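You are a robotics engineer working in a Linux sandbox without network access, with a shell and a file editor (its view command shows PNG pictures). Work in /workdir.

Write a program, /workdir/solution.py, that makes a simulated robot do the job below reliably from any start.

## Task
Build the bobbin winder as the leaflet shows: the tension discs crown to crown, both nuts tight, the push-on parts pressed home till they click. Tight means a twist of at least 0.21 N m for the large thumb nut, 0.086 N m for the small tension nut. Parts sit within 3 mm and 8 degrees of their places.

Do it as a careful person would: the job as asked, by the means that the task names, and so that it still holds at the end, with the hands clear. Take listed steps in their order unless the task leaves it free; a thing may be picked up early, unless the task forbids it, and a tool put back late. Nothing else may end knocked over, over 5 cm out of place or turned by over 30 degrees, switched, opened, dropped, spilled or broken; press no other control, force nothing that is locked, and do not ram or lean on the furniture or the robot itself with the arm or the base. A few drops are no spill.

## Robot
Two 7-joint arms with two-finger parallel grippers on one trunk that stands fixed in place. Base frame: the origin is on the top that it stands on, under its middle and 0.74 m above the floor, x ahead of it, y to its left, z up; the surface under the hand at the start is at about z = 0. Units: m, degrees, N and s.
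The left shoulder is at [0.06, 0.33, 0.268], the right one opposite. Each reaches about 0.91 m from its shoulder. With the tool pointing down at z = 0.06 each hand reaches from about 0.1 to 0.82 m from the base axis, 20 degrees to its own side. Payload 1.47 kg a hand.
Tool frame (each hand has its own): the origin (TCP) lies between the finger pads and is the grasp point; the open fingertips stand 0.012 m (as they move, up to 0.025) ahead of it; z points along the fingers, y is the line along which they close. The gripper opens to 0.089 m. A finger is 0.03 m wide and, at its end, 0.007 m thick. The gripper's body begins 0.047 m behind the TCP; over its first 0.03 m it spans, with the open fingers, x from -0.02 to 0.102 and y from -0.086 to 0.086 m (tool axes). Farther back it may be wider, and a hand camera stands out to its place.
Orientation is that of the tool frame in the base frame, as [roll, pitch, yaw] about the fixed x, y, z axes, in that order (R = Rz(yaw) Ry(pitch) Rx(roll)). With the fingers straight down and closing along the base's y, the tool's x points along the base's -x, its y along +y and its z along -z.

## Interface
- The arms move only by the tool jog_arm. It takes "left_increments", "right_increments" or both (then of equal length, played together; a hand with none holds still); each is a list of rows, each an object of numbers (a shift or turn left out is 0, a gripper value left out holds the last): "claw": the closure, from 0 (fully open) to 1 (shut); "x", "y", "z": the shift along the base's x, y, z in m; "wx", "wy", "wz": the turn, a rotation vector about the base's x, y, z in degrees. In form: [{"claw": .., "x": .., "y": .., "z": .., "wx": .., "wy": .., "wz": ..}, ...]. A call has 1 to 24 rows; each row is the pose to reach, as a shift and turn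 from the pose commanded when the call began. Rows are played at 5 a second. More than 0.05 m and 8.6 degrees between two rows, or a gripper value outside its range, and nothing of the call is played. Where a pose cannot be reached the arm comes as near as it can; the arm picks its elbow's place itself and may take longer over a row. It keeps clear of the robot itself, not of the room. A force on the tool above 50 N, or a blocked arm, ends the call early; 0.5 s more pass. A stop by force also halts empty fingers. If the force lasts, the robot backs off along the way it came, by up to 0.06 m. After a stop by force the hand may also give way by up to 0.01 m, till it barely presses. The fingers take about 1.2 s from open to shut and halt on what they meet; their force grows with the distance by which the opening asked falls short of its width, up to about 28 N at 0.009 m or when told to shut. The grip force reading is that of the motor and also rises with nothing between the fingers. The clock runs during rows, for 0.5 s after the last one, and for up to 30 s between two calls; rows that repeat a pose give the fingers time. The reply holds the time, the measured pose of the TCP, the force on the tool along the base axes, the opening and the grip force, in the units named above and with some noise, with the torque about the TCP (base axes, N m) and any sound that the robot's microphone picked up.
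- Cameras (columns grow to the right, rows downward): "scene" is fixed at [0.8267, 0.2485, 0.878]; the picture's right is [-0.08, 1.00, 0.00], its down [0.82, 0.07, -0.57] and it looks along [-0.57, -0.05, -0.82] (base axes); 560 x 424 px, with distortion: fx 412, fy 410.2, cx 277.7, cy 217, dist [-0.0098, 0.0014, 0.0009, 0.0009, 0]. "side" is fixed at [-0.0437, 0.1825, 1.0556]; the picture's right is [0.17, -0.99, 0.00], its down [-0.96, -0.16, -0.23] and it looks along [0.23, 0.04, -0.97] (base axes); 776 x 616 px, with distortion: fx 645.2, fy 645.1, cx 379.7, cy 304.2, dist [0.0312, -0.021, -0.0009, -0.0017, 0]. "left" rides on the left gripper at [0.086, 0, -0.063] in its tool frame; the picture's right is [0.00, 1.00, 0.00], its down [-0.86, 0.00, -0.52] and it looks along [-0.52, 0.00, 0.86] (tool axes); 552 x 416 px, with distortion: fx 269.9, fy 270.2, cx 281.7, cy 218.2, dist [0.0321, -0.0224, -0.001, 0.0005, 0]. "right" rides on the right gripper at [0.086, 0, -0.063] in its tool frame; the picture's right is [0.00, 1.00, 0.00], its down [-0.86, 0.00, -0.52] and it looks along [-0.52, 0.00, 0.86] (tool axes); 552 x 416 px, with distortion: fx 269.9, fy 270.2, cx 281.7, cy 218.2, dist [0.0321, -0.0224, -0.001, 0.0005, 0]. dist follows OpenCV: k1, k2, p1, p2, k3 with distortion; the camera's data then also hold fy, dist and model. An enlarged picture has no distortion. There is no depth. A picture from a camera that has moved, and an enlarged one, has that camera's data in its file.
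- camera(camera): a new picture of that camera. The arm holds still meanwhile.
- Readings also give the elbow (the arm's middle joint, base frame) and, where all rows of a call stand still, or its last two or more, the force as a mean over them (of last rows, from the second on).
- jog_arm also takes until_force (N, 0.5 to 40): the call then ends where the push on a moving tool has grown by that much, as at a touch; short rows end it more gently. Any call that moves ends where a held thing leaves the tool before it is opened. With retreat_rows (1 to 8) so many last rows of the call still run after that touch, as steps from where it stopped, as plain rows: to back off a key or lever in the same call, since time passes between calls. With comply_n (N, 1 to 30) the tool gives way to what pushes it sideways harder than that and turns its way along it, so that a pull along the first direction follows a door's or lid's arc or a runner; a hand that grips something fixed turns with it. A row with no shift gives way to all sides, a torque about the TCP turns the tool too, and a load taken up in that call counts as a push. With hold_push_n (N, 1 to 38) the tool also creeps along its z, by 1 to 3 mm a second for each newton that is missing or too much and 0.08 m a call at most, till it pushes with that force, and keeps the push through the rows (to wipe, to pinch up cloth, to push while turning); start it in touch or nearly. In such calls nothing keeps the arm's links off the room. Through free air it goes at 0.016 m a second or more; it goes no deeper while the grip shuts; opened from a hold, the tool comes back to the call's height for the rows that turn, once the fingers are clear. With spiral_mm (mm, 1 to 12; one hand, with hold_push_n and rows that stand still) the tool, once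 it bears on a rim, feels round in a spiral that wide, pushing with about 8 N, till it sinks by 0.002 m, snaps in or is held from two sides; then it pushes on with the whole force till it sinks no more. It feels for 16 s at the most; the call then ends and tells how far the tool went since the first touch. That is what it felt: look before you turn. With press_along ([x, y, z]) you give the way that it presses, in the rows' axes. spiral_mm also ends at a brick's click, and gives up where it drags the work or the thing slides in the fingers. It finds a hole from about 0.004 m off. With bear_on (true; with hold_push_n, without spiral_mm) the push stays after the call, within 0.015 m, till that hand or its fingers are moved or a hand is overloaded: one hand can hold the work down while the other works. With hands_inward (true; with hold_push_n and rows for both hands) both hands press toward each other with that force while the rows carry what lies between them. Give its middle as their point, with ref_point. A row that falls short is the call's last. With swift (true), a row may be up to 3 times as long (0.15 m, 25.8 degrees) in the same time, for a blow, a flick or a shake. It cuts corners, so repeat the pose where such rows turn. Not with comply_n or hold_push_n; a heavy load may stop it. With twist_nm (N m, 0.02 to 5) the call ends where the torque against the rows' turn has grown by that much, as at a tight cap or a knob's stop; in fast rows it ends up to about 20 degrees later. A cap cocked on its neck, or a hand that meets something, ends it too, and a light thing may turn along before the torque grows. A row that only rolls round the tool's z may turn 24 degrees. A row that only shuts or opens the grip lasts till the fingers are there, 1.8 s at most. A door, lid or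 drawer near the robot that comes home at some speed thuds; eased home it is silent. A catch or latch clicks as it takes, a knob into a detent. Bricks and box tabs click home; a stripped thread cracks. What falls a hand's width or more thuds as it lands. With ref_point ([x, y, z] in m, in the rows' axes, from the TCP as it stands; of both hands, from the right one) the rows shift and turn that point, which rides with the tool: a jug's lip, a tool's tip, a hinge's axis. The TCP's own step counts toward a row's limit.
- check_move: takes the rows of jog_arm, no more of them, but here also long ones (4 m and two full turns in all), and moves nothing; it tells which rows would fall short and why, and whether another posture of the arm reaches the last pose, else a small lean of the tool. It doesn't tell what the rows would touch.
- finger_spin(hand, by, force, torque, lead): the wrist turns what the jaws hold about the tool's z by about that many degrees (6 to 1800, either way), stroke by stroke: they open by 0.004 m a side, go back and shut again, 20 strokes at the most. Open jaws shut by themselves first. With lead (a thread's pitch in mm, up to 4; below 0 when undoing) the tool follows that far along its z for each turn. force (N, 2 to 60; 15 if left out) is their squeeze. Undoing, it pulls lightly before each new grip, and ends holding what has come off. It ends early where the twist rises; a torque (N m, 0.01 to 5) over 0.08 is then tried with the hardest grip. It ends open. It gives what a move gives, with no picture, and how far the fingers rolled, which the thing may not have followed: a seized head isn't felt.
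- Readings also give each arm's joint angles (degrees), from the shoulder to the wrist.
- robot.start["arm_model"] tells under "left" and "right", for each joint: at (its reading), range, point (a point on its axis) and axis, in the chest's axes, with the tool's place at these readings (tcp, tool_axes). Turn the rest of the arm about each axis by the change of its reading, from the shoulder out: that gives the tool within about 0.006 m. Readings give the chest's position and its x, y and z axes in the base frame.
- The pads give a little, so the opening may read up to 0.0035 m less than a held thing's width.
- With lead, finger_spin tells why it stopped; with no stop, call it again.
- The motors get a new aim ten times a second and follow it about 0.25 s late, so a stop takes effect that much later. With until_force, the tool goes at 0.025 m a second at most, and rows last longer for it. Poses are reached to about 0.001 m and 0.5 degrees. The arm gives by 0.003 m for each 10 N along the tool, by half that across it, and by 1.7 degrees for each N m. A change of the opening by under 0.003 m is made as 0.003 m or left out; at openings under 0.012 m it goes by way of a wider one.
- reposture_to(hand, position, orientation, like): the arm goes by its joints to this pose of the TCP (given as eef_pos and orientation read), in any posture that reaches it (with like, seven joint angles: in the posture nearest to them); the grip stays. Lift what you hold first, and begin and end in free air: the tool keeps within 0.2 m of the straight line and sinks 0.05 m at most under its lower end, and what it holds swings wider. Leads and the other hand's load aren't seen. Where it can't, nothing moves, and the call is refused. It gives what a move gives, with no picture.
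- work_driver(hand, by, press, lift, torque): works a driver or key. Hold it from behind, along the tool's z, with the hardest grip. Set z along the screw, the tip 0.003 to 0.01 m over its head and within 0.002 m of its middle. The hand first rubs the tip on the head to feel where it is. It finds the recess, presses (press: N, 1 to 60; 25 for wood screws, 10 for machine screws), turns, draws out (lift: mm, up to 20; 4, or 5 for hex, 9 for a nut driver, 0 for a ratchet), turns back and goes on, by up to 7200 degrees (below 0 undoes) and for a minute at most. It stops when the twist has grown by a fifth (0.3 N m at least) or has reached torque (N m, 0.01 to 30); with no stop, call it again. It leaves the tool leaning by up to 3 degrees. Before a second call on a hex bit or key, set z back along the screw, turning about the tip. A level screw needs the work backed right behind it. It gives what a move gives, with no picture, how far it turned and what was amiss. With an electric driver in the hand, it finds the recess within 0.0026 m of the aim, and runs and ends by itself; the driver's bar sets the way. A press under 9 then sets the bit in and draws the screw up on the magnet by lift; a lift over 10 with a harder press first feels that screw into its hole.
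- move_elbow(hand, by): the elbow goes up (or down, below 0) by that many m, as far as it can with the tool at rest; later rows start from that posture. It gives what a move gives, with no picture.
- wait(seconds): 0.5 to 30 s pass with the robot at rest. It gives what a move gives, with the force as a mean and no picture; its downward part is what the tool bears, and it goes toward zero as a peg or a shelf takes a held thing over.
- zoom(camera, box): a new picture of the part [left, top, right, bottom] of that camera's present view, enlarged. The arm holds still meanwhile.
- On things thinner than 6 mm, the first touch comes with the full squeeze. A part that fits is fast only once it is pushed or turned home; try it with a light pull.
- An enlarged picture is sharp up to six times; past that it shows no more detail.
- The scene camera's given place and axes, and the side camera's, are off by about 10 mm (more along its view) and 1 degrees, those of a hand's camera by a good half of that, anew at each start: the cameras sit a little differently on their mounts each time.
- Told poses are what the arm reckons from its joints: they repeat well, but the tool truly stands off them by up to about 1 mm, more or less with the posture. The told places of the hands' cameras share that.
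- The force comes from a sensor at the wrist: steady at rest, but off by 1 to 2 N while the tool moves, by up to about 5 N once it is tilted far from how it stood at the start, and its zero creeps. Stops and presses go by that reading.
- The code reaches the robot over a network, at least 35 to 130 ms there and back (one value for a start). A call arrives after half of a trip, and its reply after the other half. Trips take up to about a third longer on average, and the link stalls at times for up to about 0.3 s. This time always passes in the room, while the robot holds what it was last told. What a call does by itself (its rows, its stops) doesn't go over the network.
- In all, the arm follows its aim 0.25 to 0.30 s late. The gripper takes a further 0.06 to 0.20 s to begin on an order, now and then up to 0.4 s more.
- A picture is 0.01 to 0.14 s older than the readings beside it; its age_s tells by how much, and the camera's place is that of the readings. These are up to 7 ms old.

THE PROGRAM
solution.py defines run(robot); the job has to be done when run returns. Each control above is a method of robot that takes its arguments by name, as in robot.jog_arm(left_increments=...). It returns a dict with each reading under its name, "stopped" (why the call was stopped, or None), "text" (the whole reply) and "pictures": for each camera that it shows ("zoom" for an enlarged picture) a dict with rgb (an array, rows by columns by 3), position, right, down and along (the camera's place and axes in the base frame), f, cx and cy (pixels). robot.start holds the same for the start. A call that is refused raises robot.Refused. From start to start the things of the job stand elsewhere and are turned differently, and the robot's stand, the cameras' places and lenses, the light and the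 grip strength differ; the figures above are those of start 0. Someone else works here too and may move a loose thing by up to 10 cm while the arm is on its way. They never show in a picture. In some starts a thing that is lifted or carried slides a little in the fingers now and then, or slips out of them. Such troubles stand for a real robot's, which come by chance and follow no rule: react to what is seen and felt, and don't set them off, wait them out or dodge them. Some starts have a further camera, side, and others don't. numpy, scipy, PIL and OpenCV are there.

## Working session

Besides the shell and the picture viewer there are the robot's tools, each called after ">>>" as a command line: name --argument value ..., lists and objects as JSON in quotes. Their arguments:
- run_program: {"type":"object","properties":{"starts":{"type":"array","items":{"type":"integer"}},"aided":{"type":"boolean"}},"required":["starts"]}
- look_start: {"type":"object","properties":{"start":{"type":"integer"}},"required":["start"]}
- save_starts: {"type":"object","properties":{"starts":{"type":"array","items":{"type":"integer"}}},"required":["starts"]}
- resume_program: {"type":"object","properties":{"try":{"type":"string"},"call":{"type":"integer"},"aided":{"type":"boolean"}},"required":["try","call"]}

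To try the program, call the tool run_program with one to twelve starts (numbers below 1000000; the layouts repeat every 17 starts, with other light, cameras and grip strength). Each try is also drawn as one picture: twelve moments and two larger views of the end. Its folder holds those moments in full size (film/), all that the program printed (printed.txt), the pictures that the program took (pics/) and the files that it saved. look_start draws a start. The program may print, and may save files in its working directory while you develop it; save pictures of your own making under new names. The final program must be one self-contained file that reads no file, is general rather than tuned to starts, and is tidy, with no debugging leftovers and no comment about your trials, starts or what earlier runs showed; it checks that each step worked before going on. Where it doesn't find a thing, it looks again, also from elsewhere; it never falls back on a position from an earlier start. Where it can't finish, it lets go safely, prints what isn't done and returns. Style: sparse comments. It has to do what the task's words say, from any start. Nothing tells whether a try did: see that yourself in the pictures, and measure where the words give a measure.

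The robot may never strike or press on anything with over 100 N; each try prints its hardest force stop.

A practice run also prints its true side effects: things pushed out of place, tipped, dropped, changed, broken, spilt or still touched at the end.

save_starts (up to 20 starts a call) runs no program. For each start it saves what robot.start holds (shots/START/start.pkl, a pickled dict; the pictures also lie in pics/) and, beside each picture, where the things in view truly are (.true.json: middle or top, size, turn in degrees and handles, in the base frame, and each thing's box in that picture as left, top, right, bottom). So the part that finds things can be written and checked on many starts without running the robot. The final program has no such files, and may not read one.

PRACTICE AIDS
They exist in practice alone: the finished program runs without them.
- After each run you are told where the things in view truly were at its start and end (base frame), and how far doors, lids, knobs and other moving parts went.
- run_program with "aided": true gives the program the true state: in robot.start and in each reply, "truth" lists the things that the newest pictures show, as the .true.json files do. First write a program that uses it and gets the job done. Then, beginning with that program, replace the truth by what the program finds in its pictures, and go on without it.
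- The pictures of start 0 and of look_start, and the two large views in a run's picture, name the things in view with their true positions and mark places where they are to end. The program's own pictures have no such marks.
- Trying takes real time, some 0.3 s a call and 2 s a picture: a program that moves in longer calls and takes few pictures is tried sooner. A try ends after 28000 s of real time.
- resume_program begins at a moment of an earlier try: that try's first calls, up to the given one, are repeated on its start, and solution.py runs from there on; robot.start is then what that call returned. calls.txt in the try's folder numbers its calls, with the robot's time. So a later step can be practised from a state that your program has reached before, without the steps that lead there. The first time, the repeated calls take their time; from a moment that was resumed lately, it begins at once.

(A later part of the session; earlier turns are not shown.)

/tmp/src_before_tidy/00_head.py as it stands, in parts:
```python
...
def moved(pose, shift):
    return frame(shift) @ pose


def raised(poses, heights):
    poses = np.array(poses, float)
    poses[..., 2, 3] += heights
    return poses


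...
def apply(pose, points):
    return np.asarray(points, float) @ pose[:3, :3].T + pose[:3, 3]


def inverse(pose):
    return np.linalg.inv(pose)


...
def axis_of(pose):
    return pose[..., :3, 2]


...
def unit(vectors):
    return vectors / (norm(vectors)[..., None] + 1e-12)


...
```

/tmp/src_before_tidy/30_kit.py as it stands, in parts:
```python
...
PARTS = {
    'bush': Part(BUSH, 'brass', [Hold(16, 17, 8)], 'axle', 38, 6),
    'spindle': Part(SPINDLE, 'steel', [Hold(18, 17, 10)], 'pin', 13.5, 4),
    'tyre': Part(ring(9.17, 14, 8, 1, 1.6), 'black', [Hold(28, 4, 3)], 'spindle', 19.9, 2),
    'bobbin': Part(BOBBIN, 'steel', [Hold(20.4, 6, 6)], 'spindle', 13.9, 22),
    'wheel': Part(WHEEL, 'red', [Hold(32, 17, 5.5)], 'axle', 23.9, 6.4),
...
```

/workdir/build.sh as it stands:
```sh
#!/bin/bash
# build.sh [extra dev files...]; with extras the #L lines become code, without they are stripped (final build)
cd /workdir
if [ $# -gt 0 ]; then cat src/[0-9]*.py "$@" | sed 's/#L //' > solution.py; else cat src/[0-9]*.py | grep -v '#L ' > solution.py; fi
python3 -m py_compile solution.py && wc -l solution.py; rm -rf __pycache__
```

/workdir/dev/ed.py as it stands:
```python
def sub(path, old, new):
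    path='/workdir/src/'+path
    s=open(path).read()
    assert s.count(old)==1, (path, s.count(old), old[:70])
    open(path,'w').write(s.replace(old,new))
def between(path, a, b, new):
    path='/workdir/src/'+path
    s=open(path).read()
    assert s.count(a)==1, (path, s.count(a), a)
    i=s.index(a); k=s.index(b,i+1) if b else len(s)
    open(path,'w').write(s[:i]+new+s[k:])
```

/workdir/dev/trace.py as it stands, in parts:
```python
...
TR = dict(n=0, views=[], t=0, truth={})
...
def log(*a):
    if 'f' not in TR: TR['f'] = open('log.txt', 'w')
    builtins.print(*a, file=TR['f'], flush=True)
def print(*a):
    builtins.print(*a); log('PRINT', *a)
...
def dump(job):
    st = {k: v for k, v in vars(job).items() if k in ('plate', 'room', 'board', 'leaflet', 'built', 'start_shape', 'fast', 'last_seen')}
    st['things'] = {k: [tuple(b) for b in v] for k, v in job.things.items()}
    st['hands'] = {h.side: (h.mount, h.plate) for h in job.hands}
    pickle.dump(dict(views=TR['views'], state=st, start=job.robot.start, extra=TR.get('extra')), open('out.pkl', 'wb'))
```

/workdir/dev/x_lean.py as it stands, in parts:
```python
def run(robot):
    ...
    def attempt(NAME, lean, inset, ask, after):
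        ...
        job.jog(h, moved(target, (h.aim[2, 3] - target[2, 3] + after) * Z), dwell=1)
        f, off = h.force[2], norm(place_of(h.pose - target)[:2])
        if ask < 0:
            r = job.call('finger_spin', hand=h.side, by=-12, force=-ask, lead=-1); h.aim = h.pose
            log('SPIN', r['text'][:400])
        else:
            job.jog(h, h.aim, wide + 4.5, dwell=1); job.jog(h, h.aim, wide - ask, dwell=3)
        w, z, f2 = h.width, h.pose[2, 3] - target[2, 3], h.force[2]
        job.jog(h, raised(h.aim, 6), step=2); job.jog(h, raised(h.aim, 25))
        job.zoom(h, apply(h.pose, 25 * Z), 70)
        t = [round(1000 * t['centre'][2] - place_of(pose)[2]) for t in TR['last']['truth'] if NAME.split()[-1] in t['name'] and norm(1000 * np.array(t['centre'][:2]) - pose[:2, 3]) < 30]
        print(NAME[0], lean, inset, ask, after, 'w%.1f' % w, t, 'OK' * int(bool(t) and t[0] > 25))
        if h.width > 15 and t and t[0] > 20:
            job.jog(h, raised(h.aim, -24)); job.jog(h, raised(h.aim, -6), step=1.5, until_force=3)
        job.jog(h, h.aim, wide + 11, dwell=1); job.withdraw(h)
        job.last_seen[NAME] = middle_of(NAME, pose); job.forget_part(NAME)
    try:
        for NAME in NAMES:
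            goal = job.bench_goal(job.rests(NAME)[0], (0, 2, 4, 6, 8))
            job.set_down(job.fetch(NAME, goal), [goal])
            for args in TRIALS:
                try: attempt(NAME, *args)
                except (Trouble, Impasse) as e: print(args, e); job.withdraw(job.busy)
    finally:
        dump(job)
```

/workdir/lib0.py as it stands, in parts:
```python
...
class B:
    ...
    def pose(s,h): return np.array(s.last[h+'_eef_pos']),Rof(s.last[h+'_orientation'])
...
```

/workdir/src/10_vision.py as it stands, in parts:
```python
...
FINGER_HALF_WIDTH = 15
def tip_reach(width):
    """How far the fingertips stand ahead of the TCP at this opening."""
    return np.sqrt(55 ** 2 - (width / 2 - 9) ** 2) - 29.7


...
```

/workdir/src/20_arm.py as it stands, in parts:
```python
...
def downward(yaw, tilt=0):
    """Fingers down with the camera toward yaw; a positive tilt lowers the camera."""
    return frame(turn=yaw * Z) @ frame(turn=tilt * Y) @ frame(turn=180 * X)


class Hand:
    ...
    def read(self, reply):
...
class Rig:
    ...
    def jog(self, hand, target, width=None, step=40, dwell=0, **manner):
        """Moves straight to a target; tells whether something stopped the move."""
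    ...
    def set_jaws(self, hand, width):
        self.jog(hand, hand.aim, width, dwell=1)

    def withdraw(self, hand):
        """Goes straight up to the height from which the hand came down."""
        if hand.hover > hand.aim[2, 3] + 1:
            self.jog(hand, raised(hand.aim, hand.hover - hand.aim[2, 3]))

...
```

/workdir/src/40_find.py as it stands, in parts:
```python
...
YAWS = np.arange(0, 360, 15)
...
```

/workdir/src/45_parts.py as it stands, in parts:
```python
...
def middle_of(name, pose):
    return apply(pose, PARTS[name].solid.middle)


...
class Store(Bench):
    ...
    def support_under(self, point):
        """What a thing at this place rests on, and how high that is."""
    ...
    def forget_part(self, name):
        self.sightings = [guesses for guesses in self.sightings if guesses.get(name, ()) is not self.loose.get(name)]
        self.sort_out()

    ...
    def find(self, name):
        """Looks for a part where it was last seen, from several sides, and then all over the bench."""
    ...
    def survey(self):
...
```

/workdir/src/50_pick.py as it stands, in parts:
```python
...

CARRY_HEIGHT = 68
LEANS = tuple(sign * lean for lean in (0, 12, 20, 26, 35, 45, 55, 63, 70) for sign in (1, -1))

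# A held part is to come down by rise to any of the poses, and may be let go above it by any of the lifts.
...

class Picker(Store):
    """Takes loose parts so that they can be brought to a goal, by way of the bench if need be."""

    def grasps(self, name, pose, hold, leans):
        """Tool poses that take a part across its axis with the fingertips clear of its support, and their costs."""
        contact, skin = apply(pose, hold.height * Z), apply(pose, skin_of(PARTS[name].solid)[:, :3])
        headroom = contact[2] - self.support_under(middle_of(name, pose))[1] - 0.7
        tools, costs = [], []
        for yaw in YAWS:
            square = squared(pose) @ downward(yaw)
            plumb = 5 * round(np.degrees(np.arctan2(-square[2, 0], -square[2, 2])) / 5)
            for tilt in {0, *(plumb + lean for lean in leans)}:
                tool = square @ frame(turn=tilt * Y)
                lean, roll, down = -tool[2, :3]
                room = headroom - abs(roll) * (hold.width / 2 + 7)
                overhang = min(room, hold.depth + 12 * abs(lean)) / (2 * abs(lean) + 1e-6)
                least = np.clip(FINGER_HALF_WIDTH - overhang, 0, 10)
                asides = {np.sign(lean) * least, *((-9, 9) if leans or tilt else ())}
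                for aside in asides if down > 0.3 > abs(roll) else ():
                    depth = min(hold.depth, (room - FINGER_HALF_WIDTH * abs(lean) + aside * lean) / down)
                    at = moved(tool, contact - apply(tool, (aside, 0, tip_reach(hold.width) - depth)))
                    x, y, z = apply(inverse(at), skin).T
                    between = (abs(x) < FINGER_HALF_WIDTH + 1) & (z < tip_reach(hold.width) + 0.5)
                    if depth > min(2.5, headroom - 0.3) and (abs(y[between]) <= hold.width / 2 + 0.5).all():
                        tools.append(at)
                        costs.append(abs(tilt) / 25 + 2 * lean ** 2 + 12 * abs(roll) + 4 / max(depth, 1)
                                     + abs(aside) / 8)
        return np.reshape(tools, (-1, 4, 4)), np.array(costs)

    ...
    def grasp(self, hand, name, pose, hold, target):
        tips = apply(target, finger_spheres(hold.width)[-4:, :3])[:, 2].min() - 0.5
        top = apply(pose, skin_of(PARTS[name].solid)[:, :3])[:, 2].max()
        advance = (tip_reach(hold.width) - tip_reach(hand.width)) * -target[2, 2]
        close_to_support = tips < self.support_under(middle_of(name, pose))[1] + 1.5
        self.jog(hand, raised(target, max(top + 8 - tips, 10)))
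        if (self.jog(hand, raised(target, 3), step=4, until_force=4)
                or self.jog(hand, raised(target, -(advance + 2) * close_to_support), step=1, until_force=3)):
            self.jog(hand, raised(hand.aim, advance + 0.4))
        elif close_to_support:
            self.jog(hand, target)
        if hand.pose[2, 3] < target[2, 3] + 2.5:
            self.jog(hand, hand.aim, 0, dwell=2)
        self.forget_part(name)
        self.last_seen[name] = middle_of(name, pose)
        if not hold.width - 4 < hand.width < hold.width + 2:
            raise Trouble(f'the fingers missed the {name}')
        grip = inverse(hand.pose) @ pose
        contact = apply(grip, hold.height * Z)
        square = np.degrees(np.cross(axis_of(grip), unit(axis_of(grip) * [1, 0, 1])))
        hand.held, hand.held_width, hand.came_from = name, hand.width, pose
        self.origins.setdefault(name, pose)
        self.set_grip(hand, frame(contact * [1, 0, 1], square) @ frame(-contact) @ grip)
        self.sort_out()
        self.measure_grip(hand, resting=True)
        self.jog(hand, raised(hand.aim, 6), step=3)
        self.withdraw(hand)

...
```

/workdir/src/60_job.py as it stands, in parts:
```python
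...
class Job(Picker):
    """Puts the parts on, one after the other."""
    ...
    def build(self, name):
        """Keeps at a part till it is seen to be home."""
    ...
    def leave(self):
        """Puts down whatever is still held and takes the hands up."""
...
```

>>> run_program --starts '[3,6]' --aided true

```text
start 3: the program ran to its end; ended at 713 s after 751 calls; force stops 1, the hardest at 52 N; side effects: none; picture: runs/049_start3/film.png
truly, at the start (base frame, m): axle bush middle [0.417, 0.122, 0.012], turned 162.0 degrees; drive wheel middle [0.417, 0.393, 0.013], turned -12.0 degrees; flat washer middle [0.28, 0.01, 0.021], turned -90.0 degrees; bobbin spindle middle [0.445, 0.254, 0.018], turned 60.0 degrees; steel bobbin middle [0.501, 0.179, 0.006], turned -55.0 degrees; tension disc middle [0.28, -0.045, 0.022], turned -90.0 degrees; tension disc middle [0.28, -0.1, 0.022], turned -90.0 degrees; tension spring middle [0.324, -0.058, 0.019], turned -79.0 degrees; felt pad middle [0.335, 0.01, 0.022], turned -90.0 degrees; mint thread spool middle [0.489, 0.089, 0.028], turned 119.0 degrees; large thumb nut middle [0.281, 0.552, 0.008], turned -81.0 degrees; crank knob middle [0.174, 0.341, 0.01], turned -138.0 degrees; rubber tyre middle [0.335, -0.1, 0.024], turned -90.0 degrees; small tension nut middle [0.322, 0.416, 0.006], turned -7.0 degrees; guide post middle [0.459, -0.041, 0.007], turned 17.0 degrees; spool pin middle [0.39, 0.01, 0.047], turned -90.0 degrees
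truly, at the end (base frame, m): axle bush middle [0.417, 0.122, 0.012], turned 162.0 degrees; drive wheel middle [0.417, 0.393, 0.013], turned -12.0 degrees; flat washer middle [0.148, 0.04, 0.001], turned -82.0 degrees; bobbin spindle middle [0.445, 0.254, 0.018], turned 60.0 degrees; steel bobbin middle [0.501, 0.179, 0.006], turned -55.0 degrees; tension disc middle [0.148, 0.04, 0.005], turned -50.0 degrees; tension disc middle [0.28, -0.1, 0.022], turned -90.0 degrees; tension spring middle [0.324, -0.058, 0.019], turned -79.0 degrees; felt pad middle [0.335, 0.01, 0.022], turned -90.0 degrees; mint thread spool middle [0.489, 0.089, 0.028], turned 119.0 degrees; large thumb nut middle [0.281, 0.552, 0.008], turned -81.0 degrees; crank knob middle [0.174, 0.341, 0.01], turned -138.0 degrees; rubber tyre middle [0.335, -0.1, 0.024], turned -90.0 degrees; small tension nut middle [0.322, 0.416, 0.006], turned -7.0 degrees; guide post middle [0.459, -0.041, 0.007], turned 17.0 degrees; spool pin middle [0.39, 0.01, 0.047], turned -90.0 degrees
w 0 0 0.4 0.5 w24.8 [1] 
w 0 0 0.8 0.5 w24.5 [1] 
w 0 0 1.5 0.5 w24.1 [1] 
w 0 0 -3 0.5 w0.0 [1] 
w 0 0 -6 0.5 w0.0 [6] 
w 55 0.7 0.4 0.3 w23.4 [32] OK
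w 55 0.7 0.8 0.3 w23.4 [32] OK
w 55 0.7 1.5 0.3 w23.4 [32] OK
w 55 0.7 -3 0.3 w36.0 [1] 
w 55 0.7 -6 0.3 w36.4 [1] 
l 0 0 0.4 0.5 w25.9 [30] OK
l 0 0 0.8 0.5 w25.5 [35] OK
l 0 0 1.5 0.5 w25.5 [35] OK
l 0 0 -3 0.5 w38.8 [0] 
l 0 0 -6 0.5 w38.1 [5] 
l 55 0.7 0.4 0.3 w25.9 [2] 
l 55 0.7 0.8 0.3 w25.9 [36] OK
l 55 0.7 1.5 0.3 w25.5 [33] OK
l 55 0.7 -3 0.3 w38.5 [2] 
l 55 0.7 -6 0.3 w38.8 [5]

start 6: the program ran to its end; ended at 1019 s after 1049 calls; force stops 0; side effects: none; picture: runs/049_start6/film.png
truly, at the start (base frame, m): axle bush middle [0.399, 0.599, 0.012], turned -72.0 degrees; drive wheel middle [0.414, 0.415, 0.013], turned 57.0 degrees; flat washer middle [0.28, 0.01, 0.021], turned -90.0 degrees; bobbin spindle middle [0.45, 0.198, 0.018], turned -92.0 degrees; steel bobbin middle [0.227, 0.256, 0.006], turned 124.0 degrees; tension disc middle [0.28, -0.045, 0.022], turned -90.0 degrees; tension disc middle [0.28, -0.1, 0.022], turned -90.0 degrees; tension spring middle [0.341, -0.062, 0.019], turned -98.0 degrees; felt pad middle [0.335, 0.01, 0.022], turned -90.0 degrees; mint thread spool middle [0.131, 0.095, 0.028], turned 139.0 degrees; large thumb nut middle [0.198, 0.176, 0.008], turned -39.0 degrees; crank knob middle [0.263, 0.375, 0.01], turned -100.0 degrees; rubber tyre middle [0.335, -0.1, 0.024], turned -90.0 degrees; small tension nut middle [0.255, 0.488, 0.006], turned -124.0 degrees; guide post middle [0.213, 0.12, 0.007], turned 79.0 degrees; spool pin middle [0.39, 0.01, 0.047], turned -90.0 degrees
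truly, at the end (base frame, m): axle bush middle [0.399, 0.599, 0.012], turned -72.0 degrees; drive wheel middle [0.414, 0.415, 0.013], turned 57.0 degrees; flat washer middle [0.157, -0.018, 0.001], turned -112.0 degrees; bobbin spindle middle [0.45, 0.198, 0.018], turned -92.0 degrees; steel bobbin middle [0.227, 0.256, 0.006], turned 124.0 degrees; tension disc middle [0.155, -0.016, 0.005], turned -65.0 degrees; tension disc middle [0.28, -0.1, 0.022], turned -90.0 degrees; tension spring middle [0.341, -0.062, 0.019], turned -98.0 degrees; felt pad middle [0.335, 0.01, 0.022], turned -90.0 degrees; mint thread spool middle [0.131, 0.095, 0.028], turned 139.0 degrees; large thumb nut middle [0.198, 0.176, 0.008], turned -39.0 degrees; crank knob middle [0.263, 0.375, 0.01], turned -100.0 degrees; rubber tyre middle [0.335, -0.1, 0.024], turned -90.0 degrees; guide post middle [0.213, 0.12, 0.007], turned 79.0 degrees; spool pin middle [0.39, 0.01, 0.047], turned -90.0 degrees; spool stopper middle [0.385, -0.083, 0.023], turned -91.0 degrees
w 0 0 0.4 0.5 w24.4 [1] 
w 0 0 0.8 0.5 w24.4 [1] 
w 0 0 1.5 0.5 w24.1 [32] OK
w 0 0 -3 0.5 w0.0 [1] 
w 0 0 -6 0.5 w0.0 [1] 
w 55 0.7 0.4 0.3 w24.9 [1] 
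w 55 0.7 0.8 0.3 w24.9 [32] OK
w 55 0.7 1.5 0.3 w27.2 [32] OK
w 55 0.7 -3 0.3 w0.0 [1] 
w 55 0.7 -6 0.3 w0.0 [2] 
l 0 0 0.4 0.5 w25.5 [5] 
l 0 0 0.8 0.5 w26.0 [35] OK
l 0 0 1.5 0.5 w26.0 [35] OK
l 0 0 -3 0.5 w38.9 [5] 
l 0 0 -6 0.5 w38.4 [5] 
l 55 0.7 0.4 0.3 w26.0 [2] 
l 55 0.7 0.8 0.3 w25.2 [36] OK
l 55 0.7 1.5 0.3 w25.2 [35] OK
l 55 0.7 -3 0.3 w38.1 [1] 
l 55 0.7 -6 0.3 w38.9 [2]
```

```bash
cd /workdir; python3 - <<'EOF'
p='dev/x_lean.py'; s=open(p).read()
s=s.replace("job.jog(h, raised(h.aim, 6), step=2); job.jog(h, raised(h.aim, 25))","job.jog(h, raised(h.aim, 6), step=2); job.jog(h, h.aim, 0, dwell=2); w2 = h.width; job.jog(h, raised(h.aim, 25))")
s=s.replace("'w%.1f' % w, t,","'w%.1f %.1f' % (w, w2), t,")
s=s.replace("""job.withdraw(job.busy)
""","""job.withdraw(job.busy)
            job.find(NAME)
""")
open(p,'w').write(s)
EOF
cat > dev/x_cfg.py <<'EOF'
NAMES = ['lower disc', 'washer']
TRIALS = [(lean, inset, ask, after) for lean, inset, after in ((0, 0, 0.5), (45, 0.3, 0.3), (55, 0.7, 0.3), (55, 0, 0.7), (63, 1, 0.3)) for ask in (1.0, 1.6)]
EOF
./build.sh dev/trace.py dev/x_cfg.py dev/x_lean.py; grep -n 'def tip_reach' -A3 src/*.py
```

```text
2365 solution.py
src/10_vision.py:10:def tip_reach(width):
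src/10_vision.py-11-    """How far the fingertips stand ahead of the TCP at this opening."""
src/10_vision.py-12-    return np.sqrt(55 ** 2 - (width / 2 - 9) ** 2) - 29.7
src/10_vision.py-13-
```

>>> run_program --starts '[3,6]' --aided true

```text
start 3: the program ran to its end; ended at 794 s after 863 calls; force stops 0; side effects: none; picture: runs/050_start3/film.png
truly, at the start (base frame, m): axle bush middle [0.417, 0.122, 0.012], turned 162.0 degrees; drive wheel middle [0.417, 0.393, 0.013], turned -12.0 degrees; flat washer middle [0.28, 0.01, 0.021], turned -90.0 degrees; bobbin spindle middle [0.445, 0.254, 0.018], turned 60.0 degrees; steel bobbin middle [0.501, 0.179, 0.006], turned -55.0 degrees; tension disc middle [0.28, -0.045, 0.022], turned -90.0 degrees; tension disc middle [0.28, -0.1, 0.022], turned -90.0 degrees; tension spring middle [0.324, -0.058, 0.019], turned -79.0 degrees; felt pad middle [0.335, 0.01, 0.022], turned -90.0 degrees; mint thread spool middle [0.489, 0.089, 0.028], turned 119.0 degrees; large thumb nut middle [0.281, 0.552, 0.008], turned -81.0 degrees; crank knob middle [0.174, 0.341, 0.01], turned -138.0 degrees; rubber tyre middle [0.335, -0.1, 0.024], turned -90.0 degrees; small tension nut middle [0.322, 0.416, 0.006], turned -7.0 degrees; guide post middle [0.459, -0.041, 0.007], turned 17.0 degrees; spool pin middle [0.39, 0.01, 0.047], turned -90.0 degrees
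truly, at the end (base frame, m): axle bush middle [0.417, 0.122, 0.012], turned 162.0 degrees; drive wheel middle [0.417, 0.393, 0.013], turned -12.0 degrees; flat washer middle [0.153, -0.016, 0.001], turned -64.0 degrees; bobbin spindle middle [0.445, 0.254, 0.018], turned 60.0 degrees; steel bobbin middle [0.501, 0.179, 0.006], turned -55.0 degrees; tension disc middle [0.135, 0.103, 0.002], turned -61.0 degrees; tension disc middle [0.28, -0.1, 0.022], turned -90.0 degrees; tension spring middle [0.324, -0.058, 0.019], turned -79.0 degrees; felt pad middle [0.335, 0.01, 0.022], turned -90.0 degrees; mint thread spool middle [0.489, 0.089, 0.028], turned 119.0 degrees; large thumb nut middle [0.281, 0.552, 0.008], turned -81.0 degrees; crank knob middle [0.174, 0.341, 0.01], turned -138.0 degrees; rubber tyre middle [0.335, -0.1, 0.024], turned -90.0 degrees; small tension nut middle [0.322, 0.416, 0.006], turned -7.0 degrees; guide post middle [0.459, -0.041, 0.007], turned 17.0 degrees; spool pin middle [0.39, 0.01, 0.047], turned -90.0 degrees
l 0 0 1.0 0.5 w24.5 0.0 [2] 
l 0 0 1.6 0.5 w24.5 0.0 [2] 
l 45 0.3 1.0 0.3 w25.2 0.0 [2] 
l 45 0.3 1.6 0.3 w25.2 0.0 [2] 
l 55 0.7 1.0 0.3 w24.8 24.8 [33] OK
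l 55 0.7 1.6 0.3 w24.8 24.8 [32] OK
l 55 0 1.0 0.7 w24.8 0.0 [1] 
l 55 0 1.6 0.7 w24.8 0.0 [1] 
l 63 1 1.0 0.3 w24.8 24.8 [33] OK
l 63 1 1.6 0.3 w24.8 24.8 [33] OK
w 0 0 1.0 0.5 w24.1 0.0 [1] 
w 0 0 1.6 0.5 w23.4 23.4 [32] OK
w 45 0.3 1.0 0.3 w24.1 0.0 [1] 
w 45 0.3 1.6 0.3 w24.1 0.0 [1] 
w 55 0.7 1.0 0.3 w24.1 0.0 [1] 
w 55 0.7 1.6 0.3 w23.4 23.4 [32] OK
w 55 0 1.0 0.7 w23.4 23.4 [32] OK
w 55 0 1.6 0.7 w23.4 23.4 [32] OK
w 63 1 1.0 0.3 w24.8 24.8 [38] OK
w 63 1 1.6 0.3 w24.8 24.8 [38] OK

start 6: the program ran to its end; ended at 813 s after 764 calls; force stops 0; side effects: none; picture: runs/050_start6/film.png
truly, at the start (base frame, m): axle bush middle [0.399, 0.599, 0.012], turned -72.0 degrees; drive wheel middle [0.414, 0.415, 0.013], turned 57.0 degrees; flat washer middle [0.28, 0.01, 0.021], turned -90.0 degrees; bobbin spindle middle [0.45, 0.198, 0.018], turned -92.0 degrees; steel bobbin middle [0.227, 0.256, 0.006], turned 124.0 degrees; tension disc middle [0.28, -0.045, 0.022], turned -90.0 degrees; tension disc middle [0.28, -0.1, 0.022], turned -90.0 degrees; tension spring middle [0.341, -0.062, 0.019], turned -98.0 degrees; felt pad middle [0.335, 0.01, 0.022], turned -90.0 degrees; mint thread spool middle [0.131, 0.095, 0.028], turned 139.0 degrees; large thumb nut middle [0.198, 0.176, 0.008], turned -39.0 degrees; crank knob middle [0.263, 0.375, 0.01], turned -100.0 degrees; rubber tyre middle [0.335, -0.1, 0.024], turned -90.0 degrees; small tension nut middle [0.255, 0.488, 0.006], turned -124.0 degrees; guide post middle [0.213, 0.12, 0.007], turned 79.0 degrees; spool pin middle [0.39, 0.01, 0.047], turned -90.0 degrees
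truly, at the end (base frame, m): axle bush middle [0.399, 0.599, 0.012], turned -72.0 degrees; drive wheel middle [0.414, 0.415, 0.013], turned 57.0 degrees; flat washer middle [0.45, 0.097, 0.001], turned -76.0 degrees; bobbin spindle middle [0.45, 0.198, 0.018], turned -92.0 degrees; steel bobbin middle [0.227, 0.256, 0.006], turned 124.0 degrees; tension disc middle [0.166, -0.016, 0.002], turned -119.0 degrees; tension disc middle [0.28, -0.1, 0.022], turned -90.0 degrees; tension spring middle [0.341, -0.062, 0.019], turned -98.0 degrees; felt pad middle [0.335, 0.01, 0.022], turned -90.0 degrees; mint thread spool middle [0.131, 0.095, 0.028], turned 139.0 degrees; large thumb nut middle [0.198, 0.176, 0.008], turned -39.0 degrees; crank knob middle [0.263, 0.375, 0.01], turned -100.0 degrees; rubber tyre middle [0.335, -0.1, 0.024], turned -90.0 degrees; small tension nut middle [0.255, 0.488, 0.006], turned -124.0 degrees; guide post middle [0.213, 0.12, 0.007], turned 79.0 degrees; spool pin middle [0.39, 0.01, 0.047], turned -90.0 degrees
l 0 0 1.0 0.5 w25.5 0.0 [2] 
l 0 0 1.6 0.5 w24.9 0.0 [2] 
l 45 0.3 1.0 0.3 w25.2 0.0 [2] 
l 45 0.3 1.6 0.3 w25.2 0.0 [2] 
l 55 0.7 1.0 0.3 w25.2 0.0 [2] 
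l 55 0.7 1.6 0.3 w25.2 8.1 [2] 
l 55 0 1.0 0.7 w24.9 0.0 [2] 
l 55 0 1.6 0.7 w24.9 0.0 [2] 
l 63 1 1.0 0.3 w25.2 25.2 [33] OK
l 63 1 1.6 0.3 w25.2 25.2 [33] OK
w 0 0 1.0 0.5 w24.9 0.0 [1] 
w 0 0 1.6 0.5 w23.5 0.0 [1] 
w 45 0.3 1.0 0.3 w24.1 0.0 [1] 
w 45 0.3 1.6 0.3 w23.5 23.5 [32] OK
w 55 0.7 1.0 0.3 w24.1 0.0 [-2] 
w 55 0.7 1.6 0.3 w23.5 23.5 [32] OK
w 55 0 1.0 0.7 w24.1 0.0 [1] 
w 55 0 1.6 0.7 w23.5 0.0 [2] 
w 63 1 1.0 0.3 w23.5 23.5 [32] OK
w 63 1 1.6 0.3 w23.5 23.5 [32] OK
```

```bash
cd /workdir; cat src/45_parts.py
```

```text
Guess = namedtuple('Guess', 'score share pose')
LYING = ('knob', 'guide post', 'spring')
SURE = 30


def best(guesses):
    return max(guesses.values(), key=lambda guess: guess.score)


def where(guesses):
    name = max(guesses, key=lambda name: guesses[name].score)
    return middle_of(name, guesses[name].pose)


def middle_of(name, pose):
    return apply(pose, PARTS[name].solid.middle)


def size_of(name):
    return max(2 * PARTS[name].solid.radius, PARTS[name].solid.height)


def swung(name, pose, x):
    """A part's pose, moved by x[:3] and turned about its middle by x[3:]."""
    middle = PARTS[name].solid.middle
    return shifted(pose @ frame(middle), x) @ frame(-middle)


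def standing(solid, tilt, spot):
    """Poses of a body tilted like this, with its middle over a spot and its lowest point on the bench."""
    pose = frame(turn=tilt * Y) @ frame(-solid.middle)
    pose = raised(pose, -apply(pose, solid.outline @ [X, Z])[:, 2].min())
    return [frame(spot, yaw * Z) @ pose for yaw in YAWS[::3][:None if tilt > 1 else 1]]


def tipping(solid):
    """The tilt below which a body no longer falls back onto its head."""
    tilts = range(round(tilt_of(solid.stances[-2])), 180)
    return max(tilts, key=lambda tilt: apply(standing(solid, tilt, Z)[0], solid.middle)[2])


def crowned(view, pose):
    """From -1, for a disc's flat face with its even shade, to 1 for the highlights of a crown."""
    angles = np.radians(np.arange(0, 360, 10))
    rings = np.multiply.outer([6, 8.5, 11], np.c_[np.cos(angles), np.sin(angles), 0 * angles]) + 3 * Z
    light = np.log(view.sample(view.project(apply(pose, rings))) + 10)
    unrest = np.median(norm(light - np.roll(light, 3, 1))) * np.median(norm(light[0] - light[2]))
    return np.clip(np.log(unrest / 0.085 + 1e-6), -1, 1)


def find_on_crank(view, wheel, solid, lifts=(0,)):
    """How clearly a body shows at the crank's place on the wheel, and the wheel's pose that puts the crank there."""
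    def turned(x):
        return wheel @ frame(turn=x[0] * Z) @ frame(x[1] * X)

    def body(x):
        return solid, crank_of(turned(x)) @ frame(x[2] * Z)

    others = [(WHEEL, wheel)]
    rough = sorted(((angle, 0, lift) for angle in np.arange(-180, 180, 1.5) for lift in lifts),
                   key=lambda x: -np.prod(view.support(*body(x), others, 0.9)))
    fine = [fit(lambda x: [(view, *body(x))], x, [2, 0.7, 0.3 * len(lifts)], [1.5, 1, 0.6], others) for x in rough[:6]]
    x = max(fine, key=lambda x: view.support(*body(x), others, 0.35)[0])
    #L log('   crank', solid is KNOB, x, view.support(*body(x), others, 0.35))
    share, length = view.support(*body(x), others, 0.35)
    return (share - 0.35) * length, turned(x)


class Store(Bench):
    """Keeps track of the loose parts."""

    def __init__(self, robot):
        super().__init__(robot)
        self.sightings, self.loose, self.built, self.origins = [], {}, {}, {}

    def pose_of(self, name):
        return self.plate @ self.built[name] if name in self.built else self.loose.get(name, (None,))[-1]

    def sure_of(self, name):
        return name in self.loose and self.loose[name].score > SURE

    def known(self):
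        return [name for name in PARTS if name in self.built or self.sure_of(name)]

    def unbuilt(self):
        return [name for name in PARTS if name not in self.built and all(hand.held != name for hand in self.hands)]

    def support_under(self, point):
        """What a thing at this place rests on, and how high that is."""
        if 'wheel' in self.known() and 17 < norm((point - place_of(self.pose_of('wheel')))[:2]) < WHEEL.radius:
            return 'wheel', self.pose_of('wheel')[2, 3] + CRANK_FOOT
        for name, slab, pose in (('plate', PLATE, self.plate), ('board', BOARD, self.board)):
            if pose is not None and (abs(apply(inverse(pose), point)) < slab.half)[:2].all():
                return name, TOP
        return 'bench', 0

    def spots(self, view):
        """Places on the bench at which the picture shows something."""
        spots = []
        for pixel in round_spots(view, 7 * view.scale_at(view.on_level(view.size / 2, 0))):
            levels = [self.support_under(view.on_level(pixel, z + 8))[1] for z in (27, 11, 0)]
            spots.append(view.on_level(pixel, 8 + next(level for level, z in zip(levels, (25, 8, 0)) if level >= z)))
        spots = np.reshape(spots, (-1, 3))
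        return spots[self.in_view(view, spots) & self.on_bench(spots)]

    def stances(self, name, spot, any_stance):
        """Poses in which a part may rest near this spot, and how far it may be off them."""
        solid, (support, level) = PARTS[name].solid, self.support_under(spot)
        on_board, poses = support == 'board', []
        may_be_upset = any_stance and name not in REVERSIBLE and ('disc' not in name or name in self.last_seen)
        for pose in solid.stances:
            if pose[2, 2] > 0.99 or (pose[2, 2] < -0.99 and may_be_upset):
                poses.append(pose)
            elif abs(pose[2, 2]) < 0.99 and (any_stance or name in LYING):
                poses += [frame(turn=yaw * Z) @ pose for yaw in range(0, 360, 12 if solid.height > 30 else 20)]
        if on_board and name == 'spool pin':
            poses.append(frame(-12 * Z))
        loose = on_board or any_stance
        if loose and solid.height < solid.radius:
            poses += [pose for tilt in ((8, 16, 26) if name == 'wheel' else [22]) for pose in standing(solid, tilt, -Z)]
        sigma = [3, 3, 3, 6, 6, 10] if loose else [3, 3, 0.4, 1, 1, 10]
        return [raised(pose, level + 4 * on_board) for pose in poses], sigma

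    def appraise(self, view, name, pose, sigma):
        """Fits a part to the picture and tells how well it explains what is seen."""
        solid = PARTS[name].solid
        pose = view.slide(solid, pose, 4)[1]
        x = fit(lambda x: [(view, solid, swung(name, pose, x))], np.zeros(6), sigma, [2, 1.2, 0.7, 0.4])
        pose = swung(name, pose, x)
        share, length = view.support(solid, pose)
        if length < 40:
            return Guess(0, 0, pose)
        tint = tint_match(name, view.colours_in(solid, pose), norm(view.eye - place_of(pose)))
        score = (length * (share - 0.3) - ((x / sigma)[2:5] ** 2).sum()) * (0.2 + 0.8 * tint)
        if name in ('lower disc', 'upper disc', 'washer'):
            upset = name != 'washer' and pose[2, 2] < 0
            sense = 1 if (name == 'lower disc') != upset else -1
            score *= min(1, 1 + 0.5 * sense * crowned(view, pose)) * (1 - 0.15 * upset)
        return Guess(score, share * tint, pose)

    def recognise(self, view, spot, names, fallen=()):
        """What the thing at this spot may be, as a guess for each name; the fallen ones may lie in any stance."""
        pixel, tries = view.project(spot), []
        patch = cv2.getRectSubPix(view.smooth, (int(36 * view.scale_at(spot)),) * 2, tuple(pixel))[::3, ::3]
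        for name in names:
            solid = PARTS[name].solid
            if tint_match(name, patch, norm(view.eye - spot)) > 0.04:
                poses, sigma = self.stances(name, spot, name in fallen)
                middles, reach = [middle_of(name, pose) for pose in poses], min(26, 6 + size_of(name) / 2)
                slid = sorted((view.slide(solid, moved(pose, view.on_level(pixel, middle[2]) - middle), reach)
                               for pose, middle in zip(poses, middles)), key=lambda entry: -entry[0])
                tries += [(score, name, pose, sigma) for score, pose in slid[:2 + (name in fallen)]]
        tries.sort(key=lambda entry: -entry[0])
        guesses = {}
        for score, name, pose, sigma in tries[:8 + 4 * bool(fallen)]:
            if score > max(8, 0.4 * tries[0][0]):
                guess = self.appraise(view, name, pose, sigma)
                if guess.share > 0.4 and guess.score > guesses.get(name, (12,))[0]:
                    guesses[name] = guess._replace(pose=self.put_down(view, name, guess.pose))
        #L log('   seen', spot.round(), [(n, round(g.score), round(g.share, 2), round(tilt_of(g.pose)), middle_of(n, g.pose).round(1).tolist()) for n, g in sorted(guesses.items(), key=lambda e: -e[1].score)[:3]])
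        sight = np.c_[np.linspace(view.on_level(pixel, 0), view.on_level(pixel, 90), 60), np.zeros(60)]
        gaps = {name: distances(blocks_of(PARTS[name].solid, guesses[name].pose), sight).min() for name in guesses}
        nearest = min((gaps[name] for name in guesses if guesses[name].score > 0.7 * SURE), default=np.inf)
        return {name: guesses[name] for name in guesses if gaps[name] < max(nearest, 0) + 3}

    def put_down(self, view, name, pose):
        """A part's pose, put down on its support if the picture allows that."""
        solid, middle = PARTS[name].solid, middle_of(name, pose)
        stance = min(solid.stances, key=lambda stance: abs(tilt_of(stance) - tilt_of(pose)))
        stance = frame(turn=heading(axis_of(pose)) * Z) @ (np.eye(4) if pose[2, 2] > 0.9 else stance)
        (support, level), rest = self.support_under(middle), middle_of(name, stance)
        levels = [level]
        if support == 'board' and abs(pose[2, 2]) > 0.9:
            levels = [TOP + PARTS[name].seat] if name == 'spool pin' else [level, PEG_SHOULDER]

        def fitted(height):
            start = moved(stance, view.on_level(view.project(middle), height + rest[2]) - rest)
            found = swung(name, start, fit(lambda x: [(view, solid, swung(name, start, x))], np.zeros(6),
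                                           [1, 1, 0.02, 0.02, 0.02, 4], [1.2, 0.7, 0.4, 0.3]))
            no_peg = height == PEG_SHOULDER and distances(self.things['pegs'], np.r_[found[:2, 3], TOP + 5, 0]) > -3
            return view.support(solid, found, slack=0.15)[0] - 0.2 * no_peg, found

        resting = max(map(fitted, levels), key=lambda entry: entry[0])[1]
        askew = angle_between(axis_of(stance), axis_of(pose)) * (3 if name == 'wheel' else 1)
        off = max(askew / 7, abs(middle_of(name, resting) - middle)[2] / (3.5 * len(levels)))
        return resting if off < max(1, norm(view.eye - middle) / 130) else pose

    def forget(self, point, radius):
        self.sightings = [guesses for guesses in self.sightings if norm(where(guesses) - point) > radius]
        self.sort_out()

    def forget_part(self, name):
        self.sightings = [guesses for guesses in self.sightings if guesses.get(name, ()) is not self.loose.get(name)]
        self.sort_out()

    def note(self, guesses):
        """Adds a sighting, unless a better one of the same thing is at hand."""
        if guesses and all(best(old).score < best(guesses).score for old in self.sightings
                           if norm(where(old) - where(guesses)) < 14):
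            self.forget(where(guesses), 14)
            self.sightings.append(guesses)
            self.sort_out()

    def sort_out(self):
        """Gives each name to one of the things seen, so that the scores add up to the most."""
        names = self.unbuilt()
        scores = np.array([[guesses.get(name, (0,))[0] for name in names] for guesses in self.sightings])
        scores = scores.reshape(len(self.sightings), len(names))
        self.loose = {names[k]: self.sightings[i][names[k]] for i, k in zip(*linear_sum_assignment(scores, True))
                      if scores[i, k] > 0}
        for name in PARTS:
            pose = self.pose_of(name)
            bodies = [] if pose is None else bodies_of(name, pose)
            self.things[name] = [block for body in bodies for block in blocks_of(*body)]

    def taken(self, points):
        """How near these points come to something that is known."""
        blocks = [block for name in (*self.known(), 'axle', 'pin', 'post') for block in self.things[name]]
        marks = apply(self.plate, [*SCREWS, (*SITES['guide hole'], 0), (*SITES['spool hole'], 0),
                                   *(PLATE.half * [[1, 1, 0], [1, -1, 0], [-1, 1, 0], [-1, -1, 0]])])
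        return min(distances(blocks, np.c_[points, 0 * points[:, 0]]).min(), norm(marks[:, None] - points).min() - 4)

    def scan(self, point, any_stance, wanted=None, yaw_costs=0):
        """Looks at the bench round a point and closer at all that is new there; returns the picture.

        A wanted part is also looked for right next to the things that are known."""
        hand, view = self.look(self.ready_hands(), point, 340, 300, yaw_costs=yaw_costs)
        if view is None:
            return None
        self.find_board(view)
        for guesses in list(self.sightings):
            name = max(guesses, key=lambda name: guesses[name].score)
            if (self.in_view(view, where(guesses)[None])[0]
                    and view.support(PARTS[name].solid, guesses[name].pose, slack=2)[0] < 0.3):
                self.forget(where(guesses), 1)
        closer, fallen = None, [name for name in self.unbuilt() if any_stance and not self.sure_of(name)]
        for spot in self.spots(view) if 'wheel' in self.unbuilt() else ():
            if not self.sure_of('wheel'):
                self.note(self.recognise(view, spot, ['wheel'], fallen))
        for spot in self.spots(view):
            pixel = view.project(spot)
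            new = self.taken(np.linspace(view.on_level(pixel, 0), view.on_level(pixel, 90), 40)) > 3
            if new or (wanted and not self.sure_of(wanted) and norm(spot - point) < 120):
                if closer is None or norm(closer.project(spot) - closer.size / 2) > 60 + 50 * (not new):
                    closer = self.zoom(hand, spot, 80)
                guesses = self.recognise(closer, spot, self.unbuilt() if new else [wanted], fallen)
                if new or (guesses and self.taken(where(guesses)[None]) > 1):
                    self.note(guesses)
        return view

    def search(self, names, around, any_stance=False):
        """Looks over the bench, outward from a point, till these parts are found."""
        grid = np.mgrid[-480:481:20, -340:301:20, 8:9].reshape(3, -1).T
        unseen = apply(self.room, grid)
        unseen = unseen[self.on_bench(unseen)]
        for _ in range(16):
            if all(self.sure_of(name) for name in names) or not len(unseen):
                break
            worth = np.exp(-(norm(unseen - around) / 150) ** 1.5)
            apart = norm(unseen[:, None] - unseen)
            point = unseen[(np.exp(-(apart / 120) ** 2) @ worth).argmax()]
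            view = self.scan(point, any_stance)
            seen = norm(unseen - point) < (70 if view is None else 30)
            unseen = unseen[~(seen if view is None else seen | self.in_view(view, unseen))]

    def find(self, name):
        """Looks for a part where it was last seen, from several sides, and then all over the bench."""
        around, crowding = self.last_seen.get(name, place_of(self.board if self.board is not None else self.plate)), 0
        around = np.r_[around[:2], 8]
        for count in range(4):
            if count == 2:
                self.search([name], around, True)
            if self.sure_of(name):
                return
            view = self.scan(around, True, name if count else None, crowding)
            if view is not None:
                crowding = crowding + 5 * np.cos(np.radians(YAWS - heading(view.eye - around)) / 2) ** 4
        if name not in self.loose:
            raise Impasse(f'the {name} was not found')

    def survey(self):
        hand = retried(self.find_plate)
        retried(self.find_leaflet, hand)
        for each in (hand, self.other(hand)):
            retried(self.calibrate, each)
        if not self.ready_hands():
            raise Impasse('neither hand camera could be lined up with the base plate')
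        self.set_plate(self.ready_hands()[0].plate)
        retried(self.scan, apply(self.plate, (PLATE.half[0] + 100, 0, 0)), False)
        retried(self.search, PARTS, place_of(self.plate))
        self.things['unseen'] = [box(frame(), (-900, -900, 0), (900, 900, 56))]

    def inspect(self, hand, name):
        """Measures a loose part from close by."""
        spot = middle_of(name, self.loose[name].pose)
        view = self.zoom(hand, spot, 22 + 1.1 * size_of(name))
        fallen = name in self.last_seen or tilt_of(self.loose[name].pose) > 30
        guesses = self.recognise(view, spot, self.unbuilt(), [name] if fallen else [])
        self.forget_part(name)
        self.forget(spot, 14)
        self.note(guesses)
        if name not in guesses or self.loose.get(name) is not guesses[name] or guesses[name].score < 0.7 * SURE:
            self.last_seen[name] = spot
            raise Trouble(f'the {name} is not where it was')
        if name == 'wheel':
            pose = guesses[name].pose
            pose = frame(place_of(pose), turn_between(np.eye(4), find_on_crank(view, pose, CRANK_PIN)[1]))
            guesses[name] = guesses[name]._replace(pose=pose)
            self.sort_out()
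```

```bash
cd /workdir/dev; cat > /tmp/e.py <<'EOF'
from ed import *
sub('50_pick.py', '''class Picker(Store):
''', '''def corner_grasps(foot, width):
    """Tool poses that pinch a flat, thin part with the corners of the fingers, which alone get low enough on it."""
    corner = (-FINGER_HALF_WIDTH, 0, tip_reach(width))
    tools = [downward(yaw, -lean) for lean in (63, 70) for yaw in YAWS]
    return np.array([moved(tool, foot + unit(axis_of(tool) * [1, 1, 0]) - apply(tool, corner)) for tool in tools])


class Picker(Store):
''')
sub('50_pick.py', '''    def grasps(self, name, pose, hold, leans):
''', '''    def headroom(self, name, pose, hold):
        """How far the fingertips may reach below the place where they take a part."""
        return apply(pose, hold.height * Z)[2] - self.support_under(middle_of(name, pose))[1] - 0.7

    def grasps(self, name, pose, hold, leans):
''')
sub('50_pick.py', '''        headroom = contact[2] - self.support_under(middle_of(name, pose))[1] - 0.7
        tools, costs = [], []
''', '''        headroom, tools, costs = self.headroom(name, pose, hold), [], []
        if headroom < THIN:
            tools = corner_grasps(contact - (headroom + 0.7) * Z, hold.width)
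            return tools, 6 - 4 * axis_of(tools)[:, 2].clip(max=0) * 0 + (axis_of(tools)[:, 2] > -0.4)
''')
sub('50_pick.py', "6 - 4 * axis_of(tools)[:, 2].clip(max=0) * 0 + (axis_of(tools)[:, 2] > -0.4)", "10 + 8 * axis_of(tools)[:, 2]")
sub('50_pick.py', "CARRY_HEIGHT = 68\n", "CARRY_HEIGHT = 68\nTHIN = 1  # with less headroom a part has to be pinched by the fingers' corners\n")
sub('50_pick.py', "                    if depth > min(2.5, headroom - 0.3) and", "                    if depth > min(2.5, headroom - 0.3) and")
between('50_pick.py', "        close_to_support = tips <", "        self.forget_part(name)\n        self.last_seen[name] = middle_of(name, pose)\n", '''        close_to_support = tips < self.support_under(middle_of(name, pose))[1] + 1.5
        thin = self.headroom(name, pose, hold) < THIN
        self.jog(hand, raised(target, max(top + 8 - tips, 10)))
        if (self.jog(hand, raised(target, 3), step=4, until_force=4)
                or self.jog(hand, raised(target, -(advance + 2 + 2 * thin) * close_to_support), step=1, until_force=3)):
            self.jog(hand, raised(hand.aim, advance + 0.4 * (not thin)))
        elif close_to_support:
            self.jog(hand, target)
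        if hand.pose[2, 3] < target[2, 3] + 2.5:
            if thin:  # the full squeeze would make the fingers ride up on it while it lies
                self.set_jaws(hand, hold.width + 4.5)
                self.jog(hand, hand.aim, hold.width - 1.4, dwell=3)
                self.jog(hand, raised(hand.aim, 6), step=2)
            self.jog(hand, hand.aim, 0, dwell=2)
''')
sub('50_pick.py', "        grip = inverse(hand.pose) @ pose\n        contact = apply(grip", "        grip = inverse(hand.pose) @ raised(pose, 6 * thin)\n        contact = apply(grip")
EOF
cat ed.py; PYTHONPATH=. python3 /tmp/e.py; grep -n 'def grasp(' -A36 ../src/50_pick.py
```

```text
def sub(path, old, new):
    path='/workdir/src/'+path
    s=open(path).read()
    assert s.count(old)==1, (path, s.count(old), old[:70])
    open(path,'w').write(s.replace(old,new))
def between(path, a, b, new):
    path='/workdir/src/'+path
    s=open(path).read()
    assert s.count(a)==1, (path, s.count(a), a)
    i=s.index(a); k=s.index(b,i+1) if b else len(s)
    open(path,'w').write(s[:i]+new+s[k:])
142:    def grasp(self, hand, name, pose, hold, target):
143-        tips = apply(target, finger_spheres(hold.width)[-4:, :3])[:, 2].min() - 0.5
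144-        top = apply(pose, skin_of(PARTS[name].solid)[:, :3])[:, 2].max()
145-        advance = (tip_reach(hold.width) - tip_reach(hand.width)) * -target[2, 2]
146-        close_to_support = tips < self.support_under(middle_of(name, pose))[1] + 1.5
147-        thin = self.headroom(name, pose, hold) < THIN
148-        self.jog(hand, raised(target, max(top + 8 - tips, 10)))
149-        if (self.jog(hand, raised(target, 3), step=4, until_force=4)
150-                or self.jog(hand, raised(target, -(advance + 2 + 2 * thin) * close_to_support), step=1, until_force=3)):
151-            self.jog(hand, raised(hand.aim, advance + 0.4 * (not thin)))
152-        elif close_to_support:
153-            self.jog(hand, target)
154-        if hand.pose[2, 3] < target[2, 3] + 2.5:
155-            if thin:  # the full squeeze would make the fingers ride up on it while it lies
156-                self.set_jaws(hand, hold.width + 4.5)
157-                self.jog(hand, hand.aim, hold.width - 1.4, dwell=3)
158-                self.jog(hand, raised(hand.aim, 6), step=2)
159-            self.jog(hand, hand.aim, 0, dwell=2)
160-        self.forget_part(name)
161-        self.last_seen[name] = middle_of(name, pose)
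162-        if not hold.width - 4 < hand.width < hold.width + 2:
163-            raise Trouble(f'the fingers missed the {name}')
164-        grip = inverse(hand.pose) @ raised(pose, 6 * thin)
165-        contact = apply(grip, hold.height * Z)
166-        square = np.degrees(np.cross(axis_of(grip), unit(axis_of(grip) * [1, 0, 1])))
167-        hand.held, hand.held_width, hand.came_from = name, hand.width, pose
168-        self.origins.setdefault(name, pose)
169-        self.set_grip(hand, frame(contact * [1, 0, 1], square) @ frame(-contact) @ grip)
170-        self.sort_out()
171-        self.measure_grip(hand, resting=True)
172-        self.jog(hand, raised(hand.aim, 6), step=3)
173-        self.withdraw(hand)
174-
175-    def set_grip(self, hand, grip):
176-        hand.grip, hand.load = grip, carried(grip[None], skin_of(PARTS[hand.held].solid))[0]
177-
178-    def measure_grip(self, hand, resting=False):
```

```bash
cd /workdir/dev; cat > /tmp/e.py <<'EOF'
from ed import *
sub('50_pick.py', """        if not hold.width - 4 < hand.width < hold.width + 2:
""", """        if not hold.width - 4 < hand.width < hold.width + 2:
            hand.balked.append(raised(target, hand.hover - target[2, 3]))
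""")
EOF
PYTHONPATH=. python3 /tmp/e.py
cat > x_thin.py <<'EOF'
CHANCE = {n: 1.0 * (n in ('washer', 'lower disc', 'upper disc')) for n in PARTS}
def run(robot):
    job = TR['job'] = Job(robot); job.survey()
    try:
        for name in ('bush', 'wheel', 'washer', 'lower disc', 'upper disc'):
            TR['tag'] = name; log('=====', name, TR['t'], time.process_time())
            job.build(name)
        job.leave()
    finally:
        print('t', TR['t']); dump(job)
EOF
cd ..; ./build.sh dev/trace.py dev/x_drop.py dev/x_thin.py
```

```text
2395 solution.py
```

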